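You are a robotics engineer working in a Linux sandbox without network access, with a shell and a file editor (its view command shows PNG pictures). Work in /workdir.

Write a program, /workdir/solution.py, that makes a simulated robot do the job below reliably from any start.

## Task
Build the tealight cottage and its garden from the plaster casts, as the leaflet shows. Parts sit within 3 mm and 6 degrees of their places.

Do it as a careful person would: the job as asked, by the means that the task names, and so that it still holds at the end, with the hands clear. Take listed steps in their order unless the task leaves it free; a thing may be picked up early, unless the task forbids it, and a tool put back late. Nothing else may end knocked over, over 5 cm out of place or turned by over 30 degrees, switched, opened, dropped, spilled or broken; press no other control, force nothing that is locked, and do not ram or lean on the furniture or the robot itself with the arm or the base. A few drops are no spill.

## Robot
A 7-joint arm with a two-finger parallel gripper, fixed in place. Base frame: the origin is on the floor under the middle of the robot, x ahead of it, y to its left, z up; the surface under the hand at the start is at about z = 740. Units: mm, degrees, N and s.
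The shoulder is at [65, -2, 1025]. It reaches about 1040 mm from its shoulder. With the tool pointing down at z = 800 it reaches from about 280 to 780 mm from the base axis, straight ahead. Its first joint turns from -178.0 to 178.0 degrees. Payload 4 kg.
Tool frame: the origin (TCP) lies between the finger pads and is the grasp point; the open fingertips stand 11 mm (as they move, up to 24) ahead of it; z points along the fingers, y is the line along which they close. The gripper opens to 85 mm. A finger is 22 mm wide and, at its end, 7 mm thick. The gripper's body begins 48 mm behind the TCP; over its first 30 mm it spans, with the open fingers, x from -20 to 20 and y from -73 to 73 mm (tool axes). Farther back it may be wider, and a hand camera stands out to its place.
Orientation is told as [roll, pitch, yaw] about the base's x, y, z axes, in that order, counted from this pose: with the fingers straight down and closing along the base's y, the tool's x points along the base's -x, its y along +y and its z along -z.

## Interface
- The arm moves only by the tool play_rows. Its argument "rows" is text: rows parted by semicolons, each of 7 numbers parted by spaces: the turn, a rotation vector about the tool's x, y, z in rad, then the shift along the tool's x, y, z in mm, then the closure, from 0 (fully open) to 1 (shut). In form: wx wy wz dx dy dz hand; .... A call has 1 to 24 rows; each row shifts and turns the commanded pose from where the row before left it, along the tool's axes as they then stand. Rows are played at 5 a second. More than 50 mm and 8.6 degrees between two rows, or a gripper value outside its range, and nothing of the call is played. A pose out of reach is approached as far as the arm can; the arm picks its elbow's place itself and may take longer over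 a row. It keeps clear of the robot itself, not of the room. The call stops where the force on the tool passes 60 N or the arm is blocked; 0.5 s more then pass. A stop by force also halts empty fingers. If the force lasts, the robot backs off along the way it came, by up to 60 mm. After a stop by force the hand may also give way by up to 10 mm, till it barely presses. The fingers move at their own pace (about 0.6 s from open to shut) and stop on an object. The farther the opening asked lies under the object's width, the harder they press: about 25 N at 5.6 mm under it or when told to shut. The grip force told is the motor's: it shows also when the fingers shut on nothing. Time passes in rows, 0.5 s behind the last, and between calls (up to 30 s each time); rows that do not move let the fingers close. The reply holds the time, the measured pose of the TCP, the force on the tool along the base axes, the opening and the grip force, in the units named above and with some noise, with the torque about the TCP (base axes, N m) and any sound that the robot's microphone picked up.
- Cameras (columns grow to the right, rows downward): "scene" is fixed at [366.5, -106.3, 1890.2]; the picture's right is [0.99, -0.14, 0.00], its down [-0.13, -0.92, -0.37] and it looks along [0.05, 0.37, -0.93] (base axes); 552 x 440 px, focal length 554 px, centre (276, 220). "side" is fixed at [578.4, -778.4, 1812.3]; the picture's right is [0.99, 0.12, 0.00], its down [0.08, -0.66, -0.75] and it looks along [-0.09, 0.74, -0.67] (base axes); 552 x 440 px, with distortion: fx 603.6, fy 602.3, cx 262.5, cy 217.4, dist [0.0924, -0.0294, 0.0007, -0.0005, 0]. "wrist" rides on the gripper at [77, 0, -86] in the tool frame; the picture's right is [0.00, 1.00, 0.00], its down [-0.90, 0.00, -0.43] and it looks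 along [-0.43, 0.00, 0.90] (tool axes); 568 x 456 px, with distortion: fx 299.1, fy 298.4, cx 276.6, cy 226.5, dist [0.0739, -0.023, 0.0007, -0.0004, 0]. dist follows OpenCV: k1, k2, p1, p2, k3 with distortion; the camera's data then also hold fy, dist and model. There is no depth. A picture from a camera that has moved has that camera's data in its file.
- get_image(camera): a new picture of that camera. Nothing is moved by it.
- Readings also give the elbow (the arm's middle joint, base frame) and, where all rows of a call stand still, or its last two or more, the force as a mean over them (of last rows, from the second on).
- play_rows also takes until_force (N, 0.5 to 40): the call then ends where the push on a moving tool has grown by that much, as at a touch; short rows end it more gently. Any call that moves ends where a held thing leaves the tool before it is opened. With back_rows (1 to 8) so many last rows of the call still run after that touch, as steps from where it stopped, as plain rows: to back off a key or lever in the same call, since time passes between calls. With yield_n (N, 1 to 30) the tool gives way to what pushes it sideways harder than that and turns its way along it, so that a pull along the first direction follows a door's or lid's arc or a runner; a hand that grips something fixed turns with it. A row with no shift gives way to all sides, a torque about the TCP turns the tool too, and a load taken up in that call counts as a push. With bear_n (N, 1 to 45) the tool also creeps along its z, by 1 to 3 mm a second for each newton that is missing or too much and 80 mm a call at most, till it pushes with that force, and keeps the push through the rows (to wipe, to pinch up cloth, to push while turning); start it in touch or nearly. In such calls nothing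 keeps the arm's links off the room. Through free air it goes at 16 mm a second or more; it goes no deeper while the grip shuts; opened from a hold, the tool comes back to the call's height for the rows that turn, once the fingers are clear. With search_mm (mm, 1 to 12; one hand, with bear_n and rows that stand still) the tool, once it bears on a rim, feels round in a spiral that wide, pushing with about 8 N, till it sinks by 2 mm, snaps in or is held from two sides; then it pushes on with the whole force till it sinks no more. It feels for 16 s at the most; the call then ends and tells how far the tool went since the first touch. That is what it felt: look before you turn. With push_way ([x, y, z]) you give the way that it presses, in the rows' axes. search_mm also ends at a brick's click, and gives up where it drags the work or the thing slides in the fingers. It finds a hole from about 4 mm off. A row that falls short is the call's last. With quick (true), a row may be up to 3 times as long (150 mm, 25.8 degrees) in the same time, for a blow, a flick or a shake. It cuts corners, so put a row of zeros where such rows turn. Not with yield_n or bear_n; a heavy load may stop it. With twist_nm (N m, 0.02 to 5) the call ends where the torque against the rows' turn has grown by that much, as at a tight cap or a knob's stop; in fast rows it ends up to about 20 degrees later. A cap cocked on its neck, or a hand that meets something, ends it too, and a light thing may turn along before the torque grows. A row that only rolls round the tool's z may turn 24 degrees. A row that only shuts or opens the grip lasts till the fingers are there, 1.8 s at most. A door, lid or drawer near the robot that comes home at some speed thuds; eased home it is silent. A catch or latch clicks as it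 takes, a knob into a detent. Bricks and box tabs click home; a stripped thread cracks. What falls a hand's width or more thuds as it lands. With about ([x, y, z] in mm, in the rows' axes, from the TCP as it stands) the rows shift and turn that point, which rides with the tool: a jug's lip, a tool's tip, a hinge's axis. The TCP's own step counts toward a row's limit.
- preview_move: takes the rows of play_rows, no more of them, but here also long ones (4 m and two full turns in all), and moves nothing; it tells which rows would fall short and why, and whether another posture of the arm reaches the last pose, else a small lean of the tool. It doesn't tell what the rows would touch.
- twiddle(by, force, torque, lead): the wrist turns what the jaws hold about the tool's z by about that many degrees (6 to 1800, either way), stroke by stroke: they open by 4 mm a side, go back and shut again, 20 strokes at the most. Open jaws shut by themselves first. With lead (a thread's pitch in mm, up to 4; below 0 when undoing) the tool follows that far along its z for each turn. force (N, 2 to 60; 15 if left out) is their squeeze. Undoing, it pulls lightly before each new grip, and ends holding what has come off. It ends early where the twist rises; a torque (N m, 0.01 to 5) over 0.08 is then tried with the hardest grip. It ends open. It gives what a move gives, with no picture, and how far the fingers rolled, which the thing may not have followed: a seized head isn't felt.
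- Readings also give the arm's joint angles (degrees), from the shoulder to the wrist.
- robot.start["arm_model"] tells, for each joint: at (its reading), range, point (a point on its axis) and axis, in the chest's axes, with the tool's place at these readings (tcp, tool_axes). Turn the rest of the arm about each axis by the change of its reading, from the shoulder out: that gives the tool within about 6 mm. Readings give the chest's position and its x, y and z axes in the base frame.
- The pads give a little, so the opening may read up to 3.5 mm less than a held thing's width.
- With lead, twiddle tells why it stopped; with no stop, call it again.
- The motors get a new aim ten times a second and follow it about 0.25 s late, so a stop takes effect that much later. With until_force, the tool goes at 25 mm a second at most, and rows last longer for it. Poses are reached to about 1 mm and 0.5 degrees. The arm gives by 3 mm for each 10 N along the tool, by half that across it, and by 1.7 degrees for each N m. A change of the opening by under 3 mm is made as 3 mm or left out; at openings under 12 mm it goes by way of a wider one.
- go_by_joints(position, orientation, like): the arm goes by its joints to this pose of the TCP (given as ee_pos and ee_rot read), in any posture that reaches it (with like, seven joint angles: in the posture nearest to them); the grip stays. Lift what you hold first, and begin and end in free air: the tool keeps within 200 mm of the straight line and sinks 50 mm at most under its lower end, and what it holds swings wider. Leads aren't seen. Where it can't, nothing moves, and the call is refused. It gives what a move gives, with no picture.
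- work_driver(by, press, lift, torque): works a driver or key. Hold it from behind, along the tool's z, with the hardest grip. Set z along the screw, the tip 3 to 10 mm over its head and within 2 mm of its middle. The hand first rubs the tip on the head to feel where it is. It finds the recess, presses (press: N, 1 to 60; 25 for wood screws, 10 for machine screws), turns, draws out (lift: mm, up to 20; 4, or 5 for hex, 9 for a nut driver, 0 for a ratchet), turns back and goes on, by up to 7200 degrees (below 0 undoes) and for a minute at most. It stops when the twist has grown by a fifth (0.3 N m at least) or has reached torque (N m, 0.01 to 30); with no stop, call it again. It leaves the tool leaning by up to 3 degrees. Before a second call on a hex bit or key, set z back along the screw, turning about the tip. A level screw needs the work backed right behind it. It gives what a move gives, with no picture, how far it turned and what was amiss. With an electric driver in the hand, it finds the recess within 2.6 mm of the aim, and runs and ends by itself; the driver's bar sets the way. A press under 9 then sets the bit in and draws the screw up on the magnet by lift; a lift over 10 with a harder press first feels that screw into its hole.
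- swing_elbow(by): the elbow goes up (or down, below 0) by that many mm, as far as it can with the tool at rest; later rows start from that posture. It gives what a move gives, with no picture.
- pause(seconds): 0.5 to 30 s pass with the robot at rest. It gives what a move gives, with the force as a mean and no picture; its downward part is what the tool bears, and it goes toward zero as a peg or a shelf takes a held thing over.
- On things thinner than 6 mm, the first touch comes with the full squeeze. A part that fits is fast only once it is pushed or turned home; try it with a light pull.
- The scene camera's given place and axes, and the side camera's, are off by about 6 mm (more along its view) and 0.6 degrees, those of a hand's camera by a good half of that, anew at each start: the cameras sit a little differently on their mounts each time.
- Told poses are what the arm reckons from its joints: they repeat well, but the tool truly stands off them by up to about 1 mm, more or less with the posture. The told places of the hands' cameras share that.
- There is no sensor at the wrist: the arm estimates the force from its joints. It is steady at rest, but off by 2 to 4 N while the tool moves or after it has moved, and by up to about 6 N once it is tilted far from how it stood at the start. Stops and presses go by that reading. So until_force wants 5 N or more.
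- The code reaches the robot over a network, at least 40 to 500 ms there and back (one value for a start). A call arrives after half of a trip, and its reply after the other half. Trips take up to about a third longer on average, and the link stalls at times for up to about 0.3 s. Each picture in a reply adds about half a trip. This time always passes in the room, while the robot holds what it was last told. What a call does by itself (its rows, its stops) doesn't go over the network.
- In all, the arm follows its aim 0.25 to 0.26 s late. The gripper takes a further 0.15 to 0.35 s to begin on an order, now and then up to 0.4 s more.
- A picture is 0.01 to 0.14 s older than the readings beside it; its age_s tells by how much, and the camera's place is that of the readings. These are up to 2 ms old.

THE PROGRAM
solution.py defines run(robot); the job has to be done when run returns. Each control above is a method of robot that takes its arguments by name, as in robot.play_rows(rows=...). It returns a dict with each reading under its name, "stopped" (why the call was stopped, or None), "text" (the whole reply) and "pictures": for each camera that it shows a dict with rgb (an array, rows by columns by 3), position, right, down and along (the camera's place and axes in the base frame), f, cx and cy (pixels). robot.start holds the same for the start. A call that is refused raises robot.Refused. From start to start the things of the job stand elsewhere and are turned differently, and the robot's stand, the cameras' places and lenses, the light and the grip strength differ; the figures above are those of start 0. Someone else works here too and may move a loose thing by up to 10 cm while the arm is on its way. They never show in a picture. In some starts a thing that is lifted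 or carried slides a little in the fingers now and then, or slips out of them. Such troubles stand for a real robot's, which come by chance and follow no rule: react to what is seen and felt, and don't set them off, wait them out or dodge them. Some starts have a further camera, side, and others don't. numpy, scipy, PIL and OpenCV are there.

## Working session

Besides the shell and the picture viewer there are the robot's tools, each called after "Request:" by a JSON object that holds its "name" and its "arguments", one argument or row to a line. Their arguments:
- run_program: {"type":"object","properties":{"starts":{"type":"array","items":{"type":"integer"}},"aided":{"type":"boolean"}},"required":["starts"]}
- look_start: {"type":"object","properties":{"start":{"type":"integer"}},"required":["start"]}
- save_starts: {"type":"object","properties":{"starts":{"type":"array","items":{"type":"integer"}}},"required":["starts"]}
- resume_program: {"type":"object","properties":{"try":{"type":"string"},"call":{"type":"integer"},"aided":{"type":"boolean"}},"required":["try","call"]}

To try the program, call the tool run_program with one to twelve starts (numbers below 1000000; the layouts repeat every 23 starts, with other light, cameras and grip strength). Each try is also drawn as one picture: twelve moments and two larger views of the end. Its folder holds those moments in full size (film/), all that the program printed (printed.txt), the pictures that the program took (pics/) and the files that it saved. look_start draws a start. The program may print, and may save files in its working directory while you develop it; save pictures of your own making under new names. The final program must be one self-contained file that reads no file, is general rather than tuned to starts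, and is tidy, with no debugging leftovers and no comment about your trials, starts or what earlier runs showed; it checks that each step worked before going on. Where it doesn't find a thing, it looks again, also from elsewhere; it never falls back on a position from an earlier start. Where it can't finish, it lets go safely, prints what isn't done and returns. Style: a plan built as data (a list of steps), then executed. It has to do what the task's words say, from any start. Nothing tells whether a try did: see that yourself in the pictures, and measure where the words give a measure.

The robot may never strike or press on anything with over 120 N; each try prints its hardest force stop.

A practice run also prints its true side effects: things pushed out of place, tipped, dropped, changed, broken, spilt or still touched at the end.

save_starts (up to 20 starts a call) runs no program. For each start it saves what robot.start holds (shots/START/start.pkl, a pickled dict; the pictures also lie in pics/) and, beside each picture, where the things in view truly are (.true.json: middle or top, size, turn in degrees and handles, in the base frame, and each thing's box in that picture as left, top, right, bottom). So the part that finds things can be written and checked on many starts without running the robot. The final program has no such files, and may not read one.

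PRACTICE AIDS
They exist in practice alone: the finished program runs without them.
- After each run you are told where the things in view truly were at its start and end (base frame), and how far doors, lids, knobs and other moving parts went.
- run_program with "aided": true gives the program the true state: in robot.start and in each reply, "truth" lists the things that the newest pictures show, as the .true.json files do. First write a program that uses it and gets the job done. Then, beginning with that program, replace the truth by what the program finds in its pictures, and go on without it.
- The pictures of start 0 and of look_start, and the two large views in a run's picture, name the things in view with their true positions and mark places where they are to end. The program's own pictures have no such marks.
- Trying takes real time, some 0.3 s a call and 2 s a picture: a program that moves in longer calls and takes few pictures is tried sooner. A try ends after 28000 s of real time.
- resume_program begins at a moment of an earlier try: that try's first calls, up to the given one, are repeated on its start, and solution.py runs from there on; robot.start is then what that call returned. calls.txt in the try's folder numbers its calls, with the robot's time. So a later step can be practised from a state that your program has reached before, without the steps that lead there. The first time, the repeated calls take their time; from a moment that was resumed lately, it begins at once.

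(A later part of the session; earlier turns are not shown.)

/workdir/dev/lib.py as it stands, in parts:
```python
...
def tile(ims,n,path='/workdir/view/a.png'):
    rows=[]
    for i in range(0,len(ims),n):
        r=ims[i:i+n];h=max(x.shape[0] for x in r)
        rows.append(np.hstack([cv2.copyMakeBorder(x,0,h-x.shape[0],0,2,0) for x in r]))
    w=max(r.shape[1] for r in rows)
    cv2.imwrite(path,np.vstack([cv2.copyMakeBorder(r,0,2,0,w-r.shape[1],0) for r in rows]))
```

```bash
cd /workdir && ls && ls src dev runs && cat src/0_head.py src/a_geom.py
```

```text
dev
pics
runs
shots
solution.py
src
start0
view
dev:
build.py
cal0.py
cal1.py
cal2.py
cal3.py
corr0.pkl
corr4.pkl
geo.py
hand0.py
lib.py
mont.py
mv.py
show.py
t_survey.py

runs:
003_start0
004_start0
005_start4
006_start4
007_start5

src:
0_head.py
a_geom.py
b_view.py
d_hand.py
import itertools
from collections import namedtuple
from functools import cached_property, lru_cache

import cv2
import numpy as np
from scipy.spatial import ConvexHull, cKDTree
from scipy.spatial.transform import Rotation

PIXEL_ORIGIN = -0.5
CHROMA_WEIGHT = 1.5
EDGE_FLOOR = 3.0
EDGE_SIGMA = 1.0
# ---------------------------------------------------------------- geometry

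UP = np.array([0.0, 0.0, 1.0])
TOOL_DOWN = np.diag([-1.0, 1.0, -1.0])


def unit(v):
    v = np.asarray(v, float)
    return v / np.maximum(np.linalg.norm(v, axis=-1, keepdims=True), 1e-12)


def wrap(angle, period=360.0):
    return (angle + period / 2) % period - period / 2


def pose(position=(0, 0, 0), rotation=None):
    T = np.eye(4)
    T[:3, 3] = position
    if rotation is not None:
        T[:3, :3] = rotation
    return T


def spin(vector):
    """The rotation matrix of a rotation vector in degrees."""
    return cv2.Rodrigues(np.radians(np.asarray(vector, float)))[0]


def shift(x=0.0, y=0.0, z=0.0):
    return pose((x, y, z))


def turn(x=0.0, y=0.0, z=0.0):
    return pose(rotation=spin((x, y, z)))


def flat(x, y, z, yaw):
    return pose((x, y, z), spin((0, 0, yaw)))


def inv(T):
    return pose(-T[:3, :3].T @ T[:3, 3], T[:3, :3].T)


def apply(T, points):
    return np.asarray(points, float) @ T[:3, :3].T + T[:3, 3]


def nudge(d):
    """The small motion of six numbers: a shift in mm, then a rotation vector in degrees."""
    return pose(d[:3], spin(d[3:6]))


def offset(A, B):
    """The six numbers d with B = A @ nudge(d)."""
    D = inv(A) @ B
    return np.r_[D[:3, 3], Rotation.from_matrix(D[:3, :3]).as_rotvec(degrees=True)]


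def heading(v):
    return float(np.degrees(np.arctan2(v[1], v[0])))


def lean(T):
    """Degrees between a frame's z and the vertical."""
    return float(np.degrees(np.arccos(np.clip(T[2, 2], -1, 1))))


class Solid:
    """The convex hull of some points: material, or with hole=True a cavity inside one other solid."""

    def __init__(self, points, hole=False, paint=None):
        self.points = np.asarray(points, float)
        self.hole, self.paint = hole, paint
        self.hull = ConvexHull(self.points)
        equations = self.hull.equations
        self.planes = equations[np.unique(np.round(equations, 3) + 0.0, axis=0, return_index=True)[1]]

    def moved(self, T):
        return Solid(apply(T, self.points), self.hole, self.paint)

    def edges(self):
        """Yields each edge's ends and the normals of the two faces that meet there."""
        hull = self.hull
        for i, corners in enumerate(hull.simplices):
            for k, j in enumerate(hull.neighbors[i]):
                n1, n2 = hull.equations[i, :3], hull.equations[j, :3]
                if j > i and n1 @ n2 < 0.9999:
                    a, b = sorted(np.delete(corners, k))
                    yield self.points[a], self.points[b], n1, n2

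    def depth(self, points):
        """How far points lie inside; below zero outside."""
        return -(points @ self.planes[:, :3].T + self.planes[:, 3]).max(axis=-1)

    def chord(self, eye, points):
        """The share of each line from the eye to a point that runs through the solid."""
        start = self.planes[:, :3] @ eye + self.planes[:, 3]
        rate = (points - eye) @ self.planes[:, :3].T
        rate[np.abs(rate) < 1e-9] = 1e-9
        t = -start / rate
        enter = np.where(rate < 0, t, 0).max(axis=1).clip(0, 1)
        leave = np.where(rate > 0, t, 1).min(axis=1).clip(0, 1)
        return np.maximum(leave - enter, 0)


def span(v):
    return (-v / 2, v / 2) if np.isscalar(v) else v


def box(x, y, z, **kind):
    """Each argument is a range, or a width about zero."""
    return Solid([(a, b, c) for a in span(x) for b in span(y) for c in span(z)], **kind)


def lathe(profile, x=0.0, y=0.0, sides=24, **kind):
    """A convex body of revolution from (radius, height) pairs."""
    angles = np.arange(sides) * 2 * np.pi / sides
    grow = 2 / (1 + np.cos(np.pi / sides))
    return Solid([(x + grow * r * np.cos(a), y + grow * r * np.sin(a), z) for r, z in profile for a in angles], **kind)


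def prism(outline, x, **kind):
    """A convex outline in y and z, drawn out along x."""
    return Solid([(a, b, c) for a in span(x) for b, c in outline], **kind)


class Shape:
    """A body made of solids, with points along all of its creases and outlines."""

    def __init__(self, solids, step=2.0):
        self.solids = solids
        self.material = [s for s in solids if not s.hole]
        self.corners = np.vstack([s.points for s in self.material])
        self.centre = (self.corners.min(0) + self.corners.max(0)) / 2
        self.radius = np.linalg.norm(self.corners - self.centre, axis=1).max()
        self.step = step

    def inside(self, points):
        return sum((s.depth(points) > 0) * (-1 if s.hole else 1) for s in self.solids) > 0

    @cached_property
    def marks(self):
        """Edge points, their tangents, the normals beside them, and whether they are creases."""
        rows = []
        for solid in self.solids:
            for a, b, n1, n2 in solid.edges():
                length = np.linalg.norm(b - a)
                count = max(1, int(length / self.step))
                if length > 0.3:
                    rows += [np.r_[a + (b - a) * (i + 0.5) / count, (b - a) / length, n1, n2] for i in range(count)]
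        rows = np.array(rows)
        points, tangents, n1, n2 = np.split(rows, 4, axis=1)
        angles = (np.arange(24) + 0.5) * np.pi / 12
        ring = np.cos(angles)[:, None, None] * n1 + np.sin(angles)[:, None, None] * np.cross(tangents, n1)
        filled = self.inside(points + 0.1 * ring).sum(axis=0)
        crease = (n1 * n2).sum(1) < np.cos(np.radians(24))
        keep = (filled > 0) & (filled < 24) & ((filled != 12) | ~crease)
        keep[np.setdiff1d(np.arange(len(rows)), np.unique(np.round(points, 2) + 0.0, axis=0, return_index=True)[1])] = False
        return points[keep], tangents[keep], n1[keep], n2[keep], crease[keep]

    def hides(self, eye, points):
        """Which points the body hides from the eye (all in its own frame)."""
        reach = np.linalg.norm(points - eye, axis=1)
        along = np.clip((points - eye) @ (self.centre - eye) / reach ** 2, 0, 1)
        near = np.linalg.norm(eye + along[:, None] * (points - eye) - self.centre, axis=1) < self.radius + 1
        hidden = np.zeros(len(points), bool)
        if near.any():
            through = sum(s.chord(eye, points[near]) * (-1 if s.hole else 1) for s in self.solids)
            hidden[near] = through * reach[near] > 0.2
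        return hidden

    def seen_from(self, eye):
        """The edge points and tangents that show from an eye in the body's frame."""
        points, tangents, n1, n2, crease = self.marks
        sight = eye - points
        shown = crease | ((n1 * sight).sum(1) * (n2 * sight).sum(1) < 0)
        points, tangents = points[shown], tangents[shown]
        free = ~self.hides(eye, points)
        return points[free], tangents[free]
```

```bash
cd /workdir && cat src/b_view.py src/d_hand.py
```

```text
# ---------------------------------------------------------------- pictures

class View:
    """One picture with its camera. `told` is the camera's pose as reported, `T` as calibrated."""

    def __init__(self, picture, correction=np.eye(4)):
        self.rgb = np.asarray(picture["rgb"])
        axes = np.array([picture["right"], picture["down"], picture["along"]], float).T
        self.told = pose(picture["position"], Rotation.from_matrix(axes).as_matrix())
        self.T = self.told @ correction
        self.focal = np.array([picture["f"], picture.get("fy", picture["f"])], float)
        self.middle = np.array([picture["cx"], picture["cy"]], float) + PIXEL_ORIGIN
        self.dist = np.array(picture.get("dist", np.zeros(5)), float)
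        self.size = np.array(self.rgb.shape[1::-1])
        self.screens = []

    @property
    def eye(self):
        return self.T[:3, 3]

    def pixels(self, local):
        """Pixels of points in the camera's frame."""
        k1, k2, p1, p2, k3 = self.dist
        z = np.maximum(local[..., 2], 1e-3)
        x, y = np.clip(local[..., 0] / z, -1.6, 1.6), np.clip(local[..., 1] / z, -1.6, 1.6)
        r2 = x * x + y * y
        radial = 1 + r2 * (k1 + r2 * (k2 + r2 * k3))
        u = x * radial + 2 * p1 * x * y + p2 * (r2 + 2 * x * x)
        v = y * radial + p1 * (r2 + 2 * y * y) + 2 * p2 * x * y
        return np.stack([u, v], axis=-1) * self.focal + self.middle

    def project(self, points):
        return self.pixels(apply(inv(self.T), points))

    def within(self, pixels, margin=0):
        return ((pixels >= margin) & (pixels <= self.size - 1 - margin)).all(axis=-1)

    def rays(self, pixels):
        plain = (np.asarray(pixels, float).reshape(-1, 1, 2) - self.middle) / self.focal
        plain = cv2.undistortPoints(plain, np.eye(3), self.dist).reshape(-1, 2)
        return np.c_[plain, np.ones(len(plain))] @ self.T[:3, :3].T

    def on_level(self, pixels, z):
        rays = self.rays(pixels)
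        return self.eye + rays * ((z - self.eye[2]) / np.minimum(rays[:, 2:], -1e-3))

    @cached_property
    def tones(self):
        """Brightness and two colour differences, as floats."""
        return cv2.cvtColor(self.rgb.astype(np.float32), cv2.COLOR_RGB2YCrCb)

    def sample(self, image, pixels, how=cv2.INTER_LINEAR):
        grid = pixels.reshape(-1, pixels.shape[-2], 2).astype(np.float32)
        values = cv2.remap(image, grid[..., 0], grid[..., 1], how, borderMode=cv2.BORDER_REPLICATE)
        return values.reshape(pixels.shape[:-1] + image.shape[2:])

    def edges_of(self, shape, T, others=()):
        """A placed shape's visible edge points (own frame), with their pixels and normals in the picture."""
        points, tangents = shape.seen_from(apply(inv(T), self.eye))
        world = apply(T, points)
        pixels = self.project(world)
        way = self.project(world + 0.2 * tangents @ T[:3, :3].T) - pixels
        keep = self.within(pixels, 4) & (apply(inv(self.T), world)[:, 2] > 20)
        normals = unit(way)[:, ::-1] * (1, -1)
        for other, place in list(others) + self.screens:
            if keep.any():
                back = inv(place)
                keep[keep] = ~other.hides(apply(back, self.eye), apply(back, world[keep]))
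        weights = np.minimum(np.linalg.norm(way, axis=1) / 0.2 * shape.step / 3, 1)
        return points[keep], pixels[keep], normals[keep], weights[keep]

    def find_edges(self, pixels, normals, reach):
        """Looks along the normals for steps in the picture: their distances and strengths."""
        steps = np.arange(-reach - 1, reach + 1.01, 0.5)
        across = pixels[:, None] + steps[:, None] * normals[:, None]
        along = (normals[:, ::-1] * (1, -1))[:, None]
        profile = sum(self.sample(self.tones, across + k * along, cv2.INTER_CUBIC) for k in (-1.3, 0, 1.3)) / 3
        slope = (profile[:, 3:] + profile[:, 2:-1] - profile[:, 1:-2] - profile[:, :-3]) / 2
        strength = np.sqrt(slope[..., 0] ** 2 + CHROMA_WEIGHT * (slope[..., 1:] ** 2).sum(-1))
        places = (steps[1:-2] + steps[2:-1]) / 2
        left, mid, right = strength[:, :-2], strength[:, 1:-1], strength[:, 2:]
        merit = np.sqrt(mid) * ((mid >= left) & (mid > right)) * np.exp(-0.5 * (places[1:-1] / (0.6 * reach)) ** 2)
        rows, best = np.arange(len(pixels)), merit.argmax(axis=1)
        a, b, c = left[rows, best], mid[rows, best], right[rows, best]
        found = places[1:-1][best] + 0.25 * (a - c) / np.minimum(a - 2 * b + c, -1e-6)
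        return np.clip(found, -reach, reach), b * (merit[rows, best] > 0)


def crowded(pixels, normals, gap=2.6):
    """Marks edge points that have another edge running close beside them in the picture."""
    marks = np.zeros(len(pixels), bool)
    i, j = cKDTree(pixels).query_pairs(5.0, output_type="ndarray").T
    apart = np.abs(((pixels[j] - pixels[i]) * normals[i]).sum(1))
    sideways = np.abs(((pixels[j] - pixels[i]) * normals[i][:, ::-1] * (1, -1)).sum(1))
    close = (np.abs((normals[i] * normals[j]).sum(1)) > 0.9) & (apart > 0.35 + 0.2 * sideways) & (apart < gap)
    marks[i[close]] = marks[j[close]] = True
    return marks


Fit = namedtuple("Fit", "values support spread error")


def fit_edges(scenes, sigmas, start=None, reaches=(6, 4, 2.5, 2, 2)):
    """Finds the numbers that lay the models' edges on those of the pictures.

    scenes(values) lists (view, camera pose, shape, pose, other bodies); sigmas tell how far each
    number is expected to lie from zero. The result also holds the share of the edges that were met,
    their scatter in pixels and each number's standard error.
    """
    sigmas = np.asarray(sigmas, float)
    free = np.flatnonzero(sigmas > 0)
    values = np.zeros(len(sigmas)) if start is None else np.array(start, float)
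    error = sigmas.copy()
    for reach in reaches:
        targets = []
        for view, camera, shape, T, others in scenes(values):
            view.T = camera
            points, pixels, normals, weights = view.edges_of(shape, T, others)
            if len(points):
                weights = weights * np.where(crowded(pixels, normals), 0.1, 1)
                found, strength = view.find_edges(pixels, normals, reach)
                clear = strength ** 2 / (strength ** 2 + EDGE_FLOOR ** 2)
                targets.append((points, normals, (pixels * normals).sum(1) + found, weights, clear))
            else:
                targets.append((points, normals, weights, weights, weights))
        weights, clear = (np.concatenate([t[k] for t in targets]) for k in (3, 4))
        if weights.sum() < 5:
            return Fit(values, 0.0, 9.0, sigmas)

        def misses(trial):
            return np.concatenate([(view.pixels(apply(inv(camera) @ T, t[0])) * t[1]).sum(1) - t[2]
                                   for (view, camera, _, T, _), t in zip(scenes(trial), targets)])

        miss = misses(values)
        slopes = np.stack([(misses(values + 0.01 * np.eye(len(values))[k]) - miss) / 0.01 for k in free], axis=1)
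        step = np.zeros(len(free))
        for scale in np.geomspace(reach / 2, reach / 6, 6):
            trust = weights * clear / (1 + ((miss + slopes @ step) / scale) ** 2) ** 2 / EDGE_SIGMA ** 2
            normal = slopes.T @ (slopes * trust[:, None]) + np.diag(sigmas[free] ** -2.0)
            step = -np.linalg.solve(normal, slopes.T @ (trust * miss) + values[free] / sigmas[free] ** 2)
        values[free] += step
        miss = miss + slopes @ step
        error[free] = np.sqrt(np.diag(np.linalg.inv(normal)))
    met = weights * clear * (np.abs(miss) < 0.8)
    return Fit(values, float(met.sum() / weights.sum()), float(np.sqrt((met * miss ** 2).sum() / max(met.sum(), 1e-6))), error)
# ---------------------------------------------------------------- the hand and the arm

CAMERA_MOUNT = pose((76.6, 0, -86.4), spin((0, -25.5, 0)) @ spin((0, 0, 90)))
WIDEST = 85.0
PAD_WIDTH, PAD_LENGTH = 22.0, 37.3


def fingertips(opening):
    """How far the fingertips stand ahead of the TCP; the fingers swing on links."""
    return np.sqrt(57.5 ** 2 - (opening / 2 - 5.7) ** 2) - 33.2


def link(a, b, radius, width):
    """A bar between two pivots in y and z."""
    angles = np.arange(8) * np.pi / 4
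    return prism([(y + radius * np.cos(t), z + radius * np.sin(t)) for y, z in (a, b) for t in angles], width)


def pad_solids(opening):
    tip, edge = fingertips(opening), PAD_WIDTH / 2
    outline = [(edge, tip - PAD_LENGTH), (edge, tip - 3.6), (edge - 1.1, tip - 1.1), (edge - 3.6, tip)]
    return [Solid([(a * x, side * (opening / 2 + y), z) for x, z in outline for a in (-1, 1) for y in (0, 6.6)])
            for side in (-1, 1)]


@lru_cache(maxsize=None)
def hand_shape(opening):
    """The gripper at a whole-numbered opening, with its cameras and the wrist."""
    tip, y = fingertips(opening), opening / 2
    swing = 0.8 * (1 - opening / WIDEST)
    elbow = (30.6 + 31.5 * np.cos(swing) + 4.1 * np.sin(swing), -83.5 + 31.5 * np.sin(swing) - 4.1 * np.cos(swing))
    finger = [box(PAD_WIDTH, (y, y + 6.6), (tip - PAD_LENGTH, tip)),
              box(15, (y + 6.6, y + 13.5), (tip - 40, tip - 5)),
              link((y + 8, tip - 44.5), (y + 24, tip - 51), 6.5, 28),
              link((y + 25.5, tip - 51), elbow, 7.5, 26),
              link((y + 8, tip - 44.5), (13.2, -77.5), 6.5, 39)]
    body = [prism([(-16, -50), (16, -50), (-43, -85), (43, -85), (-38, -108), (38, -108)], 36),
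            lathe([(38, -105), (39, -262)], sides=12), lathe([(60, -258), (60, -360)], sides=12),
            box((-55, -30), 36, (-125, -86)), box((30, 82), 94, (-170, -144)), box((35, 70), 12, (-130, -102)),
            box(27, 27, (-28, -2)).moved(CAMERA_MOUNT)]
    return Shape(finger + [s.moved(turn(z=180)) for s in finger] + body, step=4.0)


@lru_cache(maxsize=None)
def finger_screen(opening):
    """The fingers, slightly enlarged, as they block the hand camera's view."""
    solids = hand_shape(opening).solids[:11]
    return Shape([Solid(s.points + 0.7 * np.sign(s.points - s.points.mean(0))) for s in solids])


class Trouble(Exception):
    """A step has gone wrong in a way that a fresh look and another attempt may mend."""


class Arm:
    """Moves the tool, and keeps the pose last commanded (`aim`) and the one last measured (`pose`)."""

    def __init__(self, robot):
        self.robot = robot
        model = robot.start["arm_model"]
        joints = np.array(model["point"]) + robot.start["chest position"]
        self.shoulder = np.r_[joints[0, :2], joints[1, 2]]
        self.upper, self.fore = np.linalg.norm(joints[3] - joints[1]), np.linalg.norm(joints[5] - joints[3])
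        self.wrist = np.linalg.norm(np.subtract(model["tcp"], model["point"][5]))
        self.correction = np.eye(4)
        self.bias = np.zeros(3)
        self.closure = 0.0
        self.note(robot.start)
        self.aim = self.pose

    def note(self, reply):
        rotation = Rotation.from_euler("xyz", reply["ee_rot"], degrees=True).as_matrix() @ TOOL_DOWN
        self.pose = pose(np.array(reply["ee_pos"]) + self.bias, rotation)
        self.opening = reply["opening"]
        self.force = np.array(reply["ft_force"])
        self.roll = reply["joint angles"][6]

    def look(self):
        """A picture from the hand; it also tells the tool's pose more finely than the readings do."""
        view = View(self.robot.get_image(camera="wrist")["pictures"]["wrist"], self.correction)
        view.tool, view.opening = view.told @ inv(CAMERA_MOUNT), self.opening
        view.screens = [(finger_screen(int(round(self.opening))), view.tool)]
        self.bias = self.bias + view.tool[:3, 3] - self.pose[:3, 3]
        self.pose = view.tool
        return view

    def posture(self, T):
        """With the elbow up: the stretch left in the arm, the wrist's bend and the last joint's roll."""
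        T = np.asarray(T)
        z = T[..., :3, 2]
        span = T[..., :3, 3] - self.wrist * z - self.shoulder
        length = np.linalg.norm(span, axis=-1, keepdims=True)
        along = span / length
        above = unit(UP - along * along[..., 2:])
        cosine = np.clip((self.fore ** 2 + length ** 2 - self.upper ** 2) / (2 * self.fore * length), -1, 1)
        forearm = along * cosine - above * np.sqrt(1 - cosine ** 2)
        hinge = unit(np.cross(forearm, z))
        bend = np.degrees(np.arccos(np.clip((forearm * z).sum(-1), -1, 1)))
        roll = np.degrees(np.arctan2((hinge * T[..., :3, 0]).sum(-1), -(hinge * T[..., :3, 1]).sum(-1)))
        return self.upper + self.fore - length[..., 0], bend, roll

    def strain(self, T):
        """How awkward poses are for the arm: 0 if easy, infinite if out of its reach."""
        slack, bend, roll = self.posture(T)
        radius = np.linalg.norm((np.asarray(T)[..., :3, 3] - self.wrist * np.asarray(T)[..., :3, 2] - self.shoulder)[..., :2], axis=-1)
        cost = (np.maximum(35 - slack, 0) / 30 + np.maximum(np.abs(roll) - 130, 0) / 30
                + np.maximum(bend - 100, 0) / 15 + np.maximum(30 - bend, 0) / 15)
        beyond = (slack < 7) | (slack > 475) | (radius < 130) | (bend > 113) | (bend < 10) | (np.abs(roll) > 168)
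        return np.where(beyond, np.inf, cost)

    def polar(self, T, roll=None):
        """A pose as azimuth, radius, height, the tool's lean (two numbers) and its twist."""
        v = T[:3, 3] - self.shoulder
        local = spin((0, 0, -heading(v))) @ T[:3, :3]
        tilt = unit(np.cross(-UP, local[:, 2])) * np.degrees(np.arccos(np.clip(-local[2, 2], -1, 1)))
        twist = heading((spin(-tilt) @ local)[:, 0])
        roll = float(self.posture(T)[2]) if roll is None else roll
        return np.array([heading(v), np.hypot(*v[:2]), T[2, 3], tilt[0], tilt[1], roll + wrap(twist - roll)])

    def from_polar(self, q):
        around = spin((0, 0, q[0]))
        return pose(np.r_[self.shoulder[:2] + q[1] * around[:2, 0], q[2]],
                    around @ spin((q[3], q[4], 0)) @ spin((0, 0, q[5] + 180)) @ TOOL_DOWN)

    def arc(self, start, goal, roll=None, pace=1.0):
        """Poses round the robot from one pose to another, which keep the last joint within its range."""
        a, b = self.polar(start, roll), self.polar(goal)
        d = b - a
        distance = np.linalg.norm([np.radians(d[0]) * max(a[1], b[1]), d[1], d[2]])
        angle = abs(d[0] + d[5]) + 2 * np.hypot(d[3], d[4]) + abs(d[0]) * np.radians(max(np.hypot(*a[3:5]), np.hypot(*b[3:5])))
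        return [self.from_polar(a + d * t) for t in eased(max(distance / 45, angle / 7.8) / pace)]

    def line(self, start, goal, step=25.0):
        d = offset(start, goal)
        return [start @ nudge(d * t) for t in eased(max(np.linalg.norm(d[:3]) / step, np.linalg.norm(d[3:]) / 6))]

    def rows(self, poses):
        steps = [offset(a, b) for a, b in zip([self.aim] + poses, poses)]
        return ";".join("%.6f %.6f %.6f %.3f %.3f %.3f %.4f" % (*np.radians(d[3:]), *d[:3], self.closure) for d in steps)

    def play(self, poses, rest=0, **options):
        """Runs through poses and stands still for some rows. Returns why the arm stopped early, if it did."""
        poses = list(poses) + [(list(poses) or [self.aim])[-1]] * rest
        calls = -(-len(poses) // 24)
        for chunk in np.array_split(np.arange(len(poses)), calls):
            part = [poses[i] for i in chunk]
            reply = self.robot.play_rows(rows=self.rows(part), **options)
            self.note(reply)
            self.aim = part[-1]
            miss = offset(self.aim, self.pose)
            astray = np.linalg.norm(miss[:3]) > 8 or np.linalg.norm(miss[3:]) > 3
            if reply["stopped"] or astray:
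                self.aim = self.pose
                return reply["stopped"] or "fell short"
        return None

    def jaws(self, opening):
        self.closure = float(np.clip(1 - opening / WIDEST, 0, 1))
        self.play([], rest=1)
        self.play([], rest=1)

    def by_joints(self, T):
        angles = Rotation.from_matrix(T[:3, :3] @ TOOL_DOWN).as_euler("xyz", degrees=True)
        reply = self.robot.go_by_joints(position=T[:3, 3].tolist(), orientation=angles.tolist())
        self.note(reply)
        self.aim = self.pose if reply["stopped"] else T


def eased(rows):
    """Shares of a way, row by row, that start and end softly; no step is longer than 1 / rows."""
    count = int(np.ceil(rows))
    steps = np.ones(max(count, 1)) if count < 2 else np.r_[0.3, 0.7, np.ones(count - 2), 0.65, 0.35, 0.1]
    return np.cumsum(steps) / steps.sum()
```

```bash
cd /workdir && cat dev/t_survey.py dev/lib.py dev/build.py dev/cal0.py dev/mont.py dev/show.py
```

```text
def run(robot):
    import pickle
    arm=Arm(robot);log=[]
    def snap(tag):
        v=arm.look();log.append((tag,v.rgb,v.told,v.opening))
    def go(T):
        s=arm.play(arm.arc(arm.aim,T,arm.roll),rest=2)
        e=offset(T,arm.pose)
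        if s or np.abs(e).max()>1.5 or abs(arm.posture(T)[2]-arm.roll)>25: print(s,e.round(1),np.round(arm.posture(T)),arm.roll)
    sc=View(robot.start['pictures']['scene'])
    im=cv2.blur(sc.rgb.astype(np.float32),(3,3));b=(im[...,2]-im[...,0])/(im[...,2]+im[...,0]+10)
    m=cv2.morphologyEx((b>0.08).astype('uint8'),cv2.MORPH_OPEN,np.ones((7,7)))
    hull=cv2.convexHull(sc.on_level(np.argwhere(m)[::7,::-1],740)[:,:2].astype('float32'))
    g=((im[...,1]>1.08*im[...,0])&(im[...,1]>1.25*im[...,2])&(im[...,1]>110)).astype('uint8')
    arm.play(arm.line(arm.aim,pose(np.r_[arm.aim[:2,3],1060],arm.aim[:3,:3])))
    for r,step,sg in ((350,30,-1),(640,20,1)):
        for az in np.arange(-120,160,step)[::sg]:
            T=arm.from_polar([az,r,1050,0,-25.5,0])
            c=(T@CAMERA_MOUNT)[:2,3]
            if cv2.pointPolygonTest(hull,tuple(map(float,c)),True)>-90:
                go(T);snap('survey')
    best=None
    for tag,rgb,told,o in log:
        im=cv2.blur(rgb.astype(np.float32),(3,3));g=((im[...,1]>1.04*im[...,0])&(im[...,1]>1.25*im[...,2])&(im[...,1]>80)).astype('uint8')
        n,lab,st,ce=cv2.connectedComponentsWithStats(g)
        if n>1:
            k=1+st[1:,4].argmax()
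            if best is None or st[k,4]>best[0]:
                v=View(robot.start['pictures']['wrist']);v.T=told;best=(st[k,4],v.on_level(ce[k],756)[0])
    c=best[1];d=c-arm.shoulder;az=heading(d);r=min(np.hypot(*d[:2]),640)
    go(arm.from_polar([az,r,1000,0,0,-135]))
    for tw in (-135,-45,45,135):
        go(arm.from_polar([az,r,870,0,0,tw]));snap('cal')
    go(arm.from_polar([az,r,870,0,-25,0]));snap('cal')
    go(arm.from_polar([az,r,1050,0,0,0]))
    pickle.dump((log,{k:v for k,v in robot.start['pictures']['wrist'].items() if k!='rgb'}),open('log.pkl','wb'))
import glob,pickle,os,sys
for _f in sorted(glob.glob('/workdir/src/*.py')):
    exec(compile(open(_f).read(),_f,'exec'))
def overlay(view,items,crop=None,sc=3,gamma=0.75):
    im=np.clip((view.rgb[:,:,::-1]/255.)**gamma*255,0,255).astype('uint8')
    allp=[view.edges_of(s,T,o)[1] for s,T,o in items]
    if crop is None:
        P=np.vstack(allp) if sum(len(p) for p in allp) else np.array([[0,0],view.size]); lo=np.maximum(P.min(0)-12,0).astype(int); hi=np.minimum(P.max(0)+12,view.size).astype(int); crop=(*lo,*hi)
    x0,y0,x1,y1=crop
    im=cv2.resize(im[y0:y1,x0:x1],None,fx=sc,fy=sc,interpolation=cv2.INTER_CUBIC)
    for p in allp:
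        for u in ((p-[x0,y0]+0.5)*sc-0.5): cv2.circle(im,(int(round(u[0]*16)),int(round(u[1]*16))),16,(0,0,255),-1,cv2.LINE_AA,4)
    return im
def tile(ims,n,path='/workdir/view/a.png'):
    rows=[]
    for i in range(0,len(ims),n):
        r=ims[i:i+n];h=max(x.shape[0] for x in r)
        rows.append(np.hstack([cv2.copyMakeBorder(x,0,h-x.shape[0],0,2,0) for x in r]))
    w=max(r.shape[1] for r in rows)
    cv2.imwrite(path,np.vstack([cv2.copyMakeBorder(r,0,2,0,w-r.shape[1],0) for r in rows]))
import glob,sys
fs=sorted(glob.glob('/workdir/src/*.py'))
txt='\n\n'.join(open(f).read().rstrip()+'\n' for f in fs)
if len(sys.argv)>1: txt+='\n\n'+open(sys.argv[1]).read()
open('/workdir/solution.py','w').write(txt)
exec(open('/workdir/dev/lib.py').read())
np.set_printoptions(precision=2,suppress=True,linewidth=150)
log=pickle.load(open('runs/004_start0/log.pkl','rb'))
def base(d):
    S=[box(d['L'],d['W'],(0,16))]
    for sx in (-1,1):
        for y in (d['y0'],d['y1']):
            S.append(box((sx*d['px']-d['s']/2,sx*d['px']+d['s']/2),(y-d['s']/2,y+d['s']/2),(16-d['sd'],16),hole=True))
        S.append(lathe([(d['fr'],16-d['fd']),(d['fr'],16)],sx*d['fx'],d['fy'],hole=True))
        S.append(box((sx*d['gx']-d['gl']/2,sx*d['gx']+d['gl']/2),(d['gy']-d['gw']/2,d['gy']+d['gw']/2),(16-d['gd'],16),hole=True))
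    S.append(lathe([(d['tr'],16-d['td']),(d['tr'],16)],0,d['ty'],hole=True))
    return Shape(S)
D=dict(L=200,W=162,px=48,y0=-9,y1=55,s=19,sd=10,fr=11.5,fd=8,fx=78.5,fy=-33,gx=44.5,gl=57,gy=-66.5,gw=8,gd=8,tr=19.5,td=5,ty=23)
def dimfit(make,D,freed,obs,T0,psig,corr,csig=np.zeros(6),iters=(4,2.5,2,2,2),persig=0.3,verbose=True):
    """joint fit of dims, pose, hand-eye and small per-view shifts"""
    D=dict(D);n=len(obs);x=np.zeros(12+6*n)
    sig=np.r_[psig,csig,np.tile([persig]*3+[persig/8]*3,n)]
    for reach in iters:
        sh=make(D)
        def cams(x): return [v.told@corr@nudge(x[6:12])@nudge(x[12+6*i:18+6*i]) for i,v in enumerate(obs)]
        T=T0@nudge(x[:6]);tg=[]
        alt={k:make({**D,k:D[k]+0.02}) for k in freed}
        Jd=[]
        for v,c in zip(obs,cams(x)):
            v.T=c;pts,pix,nr,w=v.edges_of(sh,T)
            w=w*np.where(crowded(pix,nr),0.03,1);f,s=v.find_edges(pix,nr,reach);w=w*s**2/(s**2+9)
            tg.append((pts,nr,(pix*nr).sum(1)+f,w))
            cols=[]
            for k in freed:
                P,Tn=alt[k].marks[:2];d,j=cKDTree(P).query(pts)
                dd=P[j]-pts;dd-=Tn[j]*(dd*Tn[j]).sum(1)[:,None];dd[np.linalg.norm(dd,axis=1)>0.06]=0
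                cols.append(((v.project(apply(T,pts+dd))-pix)*nr).sum(1)/0.02)
            Jd.append(np.array(cols).T.reshape(len(pts),len(freed)))
        def ms(x):
            T=T0@nudge(x[:6]);return np.concatenate([(v.pixels(apply(inv(c)@T,t[0]))*t[1]).sum(1)-t[2] for v,c,t in zip(obs,cams(x),tg)])
        m=ms(x);fr=np.flatnonzero(sig>0)
        J=np.hstack([np.stack([(ms(x+0.01*np.eye(len(x))[k])-m)/0.01 for k in fr],1),np.vstack(Jd)])
        w=np.concatenate([t[3] for t in tg]);pr=np.r_[sig[fr]**-2.,np.full(len(freed),0.3)];st=np.zeros(J.shape[1])
        for sc in np.geomspace(reach/2,reach/5,6):
            tr=w/(1+((m+J@st)/sc)**2)**2/0.5**2
            N=J.T@(J*tr[:,None])+np.diag(pr);st=-np.linalg.solve(N,J.T@(tr*m)+pr*np.r_[x[fr],np.zeros(len(freed))])
        x[fr]+=st[:len(fr)]
        for k,s in zip(freed,st[len(fr):]): D[k]+=s
        r=m+J@st;ok=np.abs(r)<0.8
    err=np.sqrt(np.diag(np.linalg.inv(N)))[len(fr):]
    if verbose:
        print('support',(w*ok).sum()/w.sum(),'rms',np.sqrt((w*ok*r*r).sum()/(w*ok).sum()))
        print(' '.join('%s=%.2f(%.2f)'%(k,D[k],e) for k,e in zip(freed,err)));print('pose',x[:6],'he',x[6:12])
    for v,c in zip(obs,cams(x)): v.T=c
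    return D,T0@nudge(x[:6]),corr@nudge(x[6:12]),x
FING=Shape([box((-14,14),(40,75),(-100,14)),box((-14,14),(-75,-40),(-100,14))])
def getview(i,corr=np.eye(4),log=log):
    v=View(log[i][-1],corr);r=log[i][-2]
    v.tool=pose(r['ee_pos'],Rotation.from_euler('xyz',r['ee_rot'],degrees=True).as_matrix()@TOOL_DOWN)
    v.screens=[(FING,v.T@inv(v.told)@v.tool)]
    return v
if __name__=='__main__':
    obs=[getview(i) for i in range(7)]
    for v in obs[:3]: print((inv(v.tool)@v.told).round(4)[:3].ravel().tolist())
    T0=flat(398,271,740,-106)
    D1,T,corr,x=dimfit(base,D,[],obs,T0,[5,5,0,0,0,2],np.eye(4),[4,4,4,.5,.5,.5],iters=(10,8,6,4,3))
    D1,T,corr,x=dimfit(base,D,[k for k in D if k not in 'LW'],obs,T,[5,5,0,0,0,2],corr,[4,4,4,.5,.5,.5])
    print(x[12:].reshape(-1,6));print(T[:3,3],heading(T[:3,0]),offset(np.eye(4),corr))
    pickle.dump(corr,open('dev/corr0.pkl','wb'))
    tile([overlay(obs[i],[(base(D1),T,[])],sc=2.4) for i in (1,5)],2)
import sys,cv2,numpy as np,os
out=sys.argv[1];n=int(sys.argv[2]);sc=float(sys.argv[3]);fs=sys.argv[4:]
ims=[]
for f in fs:
    im=cv2.imread(f); im=cv2.resize(im,None,fx=sc,fy=sc,interpolation=cv2.INTER_CUBIC if sc>1 else cv2.INTER_AREA)
    cv2.putText(im,os.path.basename(f)[:-4],(5,18),0,0.55,(0,255,255),2); ims.append(im)
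h=max(i.shape[0] for i in ims);w=max(i.shape[1] for i in ims)
ims=[cv2.copyMakeBorder(i,0,h-i.shape[0],0,w-i.shape[1],0) for i in ims]
while len(ims)%n: ims.append(np.zeros_like(ims[0]))
cv2.imwrite(out,np.vstack([np.hstack(ims[i:i+n]) for i in range(0,len(ims),n)]))
import sys,cv2,numpy as np,pickle
log=pickle.load(open(sys.argv[1],'rb'));n=int(sys.argv[2]);sc=float(sys.argv[3])
x0,y0,x1,y1=map(int,sys.argv[4].split(','))
ims=[]
for i in map(int,sys.argv[5:]):
    im=log[i][-1]['rgb'][y0:y1,x0:x1,::-1]
    im=np.clip((im/255.)**0.75*255,0,255).astype('uint8')
    im=cv2.resize(im,None,fx=sc,fy=sc,interpolation=cv2.INTER_CUBIC)
    cv2.putText(im,'%d %s %s %s'%(i,*log[i][:3]),(5,18),0,0.55,(0,255,255),2); ims.append(im)
while len(ims)%n: ims.append(np.zeros_like(ims[0]))
cv2.imwrite('view/a.png',np.vstack([np.hstack(ims[i:i+n]) for i in range(0,len(ims),n)]))
```

```bash
cd /workdir && cat > dev/s1.py <<'E'
exec(open('/workdir/dev/lib.py').read())
log,K=pickle.load(open(sys.argv[1],'rb'))
print(len(log),[l[0] for l in log],K)
ims=[cv2.resize(l[1][:,:,::-1],None,fx=0.62,fy=0.62,interpolation=cv2.INTER_AREA) for l in log]
tile(ims,4)
E
python3 dev/s1.py runs/007_start5/log.pkl; ls runs/007_start5 shots/5 shots/5/pics; cat shots/5/pics/*scene.true.json | head -c 3000
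```

```text
13 ['survey', 'survey', 'survey', 'survey', 'survey', 'survey', 'survey', 'survey', 'cal', 'cal', 'cal', 'cal', 'cal'] {'position': array([ 404.4,  117.6, 1125.6]), 'right': array([-1.3e-03,  1.0e+00, -8.0e-04]), 'down': array([0.902 , 0.0015, 0.4317]), 'along': array([ 4.317e-01, -1.000e-04, -9.020e-01]), 'f': 299.1, 'cx': 276.6, 'cy': 226.5, 'fy': 298.4, 'dist': array([ 0.0739, -0.023 ,  0.0007, -0.0004,  0.    ]), 'model': 'radial', 'age_s': 0.093}
runs/007_start5:
calls.txt
film
film.png
log.pkl
pics
printed.txt
solution.py

shots/5:
pics
start.pkl

shots/5/pics:
000_scene.json
000_scene.png
000_scene.true.json
000_side.json
000_side.png
000_side.true.json
000_wrist.json
000_wrist.png
000_wrist.true.json
{"time_s": 0.0, "things": [{"name": "garden base", "centre": [544.0, 471.0, 748.0], "size": [200.0, 162.0, 16.0], "yaw": -36.0, "tilt": 0, "foot_top_z": [740.0, 756.0], "box": [271, 167, 361, 243]}, {"name": "battery tealight", "centre": [758.0, 384.0, 757.0], "size": [38.0, 38.0, 34.0], "yaw": 90.0, "tilt": 0, "foot_top_z": [740.0, 774.0], "box": [402, 184, 420, 201]}, {"name": "corner post", "centre": [93.0, 611.0, 776.0], "size": [18.0, 18.0, 72.0], "yaw": -170.0, "tilt": 0, "foot_top_z": [740.0, 812.0], "box": [108, 237, 127, 252]}, {"name": "corner post", "centre": [297.0, 367.0, 776.0], "size": [18.0, 18.0, 72.0], "yaw": 122.0, "tilt": 0, "foot_top_z": [740.0, 812.0], "box": [240, 288, 252, 300]}, {"name": "corner post", "centre": [214.0, 571.0, 776.0], "size": [18.0, 18.0, 72.0], "yaw": 39.0, "tilt": 0, "foot_top_z": [740.0, 812.0], "box": [164, 227, 180, 241]}, {"name": "corner post", "centre": [116.0, 518.0, 776.0], "size": [18.0, 18.0, 72.0], "yaw": -162.0, "tilt": 0, "foot_top_z": [740.0, 812.0], "box": [135, 268, 153, 282]}, {"name": "picket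 fence", "centre": [272.0, 455.0, 764.0], "size": [56.0, 7.0, 32.0], "yaw": -36.0, "tilt": 0, "foot_top_z": [748.0, 780.0], "box": [206, 263, 231, 270]}, {"name": "picket fence", "centre": [295.0, 487.0, 764.0], "size": [56.0, 7.0, 32.0], "yaw": -36.0, "tilt": 0, "foot_top_z": [748.0, 780.0], "box": [208, 245, 233, 252]}, {"name": "side wall", "centre": [319.0, 520.0, 776.0], "size": [53.0, 7.0, 56.0], "yaw": -36.0, "tilt": 0, "foot_top_z": [748.0, 803.0], "box": [209, 226, 235, 236]}, {"name": "side wall", "centre": [343.0, 552.0, 776.0], "size": [53.0, 7.0, 56.0], "yaw": -36.0, "tilt": 0, "foot_top_z": [748.0, 803.0], "box": [212, 209, 237, 219]}, {"name": "door wall", "centre": [366.0, 584.0, 776.0], "size": [85.0, 7.0, 56.0], "yaw": -36.0, "tilt": 0, "foot_top_z": [748.0, 803.0], "box": [208, 191, 246, 204]}, {"name": "window wall", "centre": [390.0, 617.0, 776.0], "size": [85.0, 7.0, 56.0], "yaw": -36.0, "tilt": 0, "foot_top_z": [748.0, 803.0], "box": [210, 175, 248, 187]}, {"name": "cottage gable", "centre": [189.0, 659.0, 770.0], "size": [18.0, 106.0, 59.0], "yaw": -34.0, "tilt": 0, "foot_top_z": [740.0, 799.0], "box": [141, 188, 156, 232]}, {"name": "roof slab", "centre": [592.0, 166.0, 754.0], "size": [124.0, 46.0, 27.0], "yaw": 61.0, "tilt": 0, "foot_top_z": [740.0, 767.0], "box": [390, 280, 414, 335]}, {"name": "chimney pot", "centre": [676.0, 21.0, 752.0], "size": [18.0, 18.0, 24.0], "yaw": 71.0, "tilt": 0, "foot_top_z": [740.0, 764.0]}, {"name": "potted fir", "centre": [904.0, 287.0, 769.0], "size": [30.0, 30.0, 59.0], "yaw": -36.0, "tilt": 0, "foot_top_z": [740.0, 799.0], "box": [479, 190, 495, 203]}]}
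```

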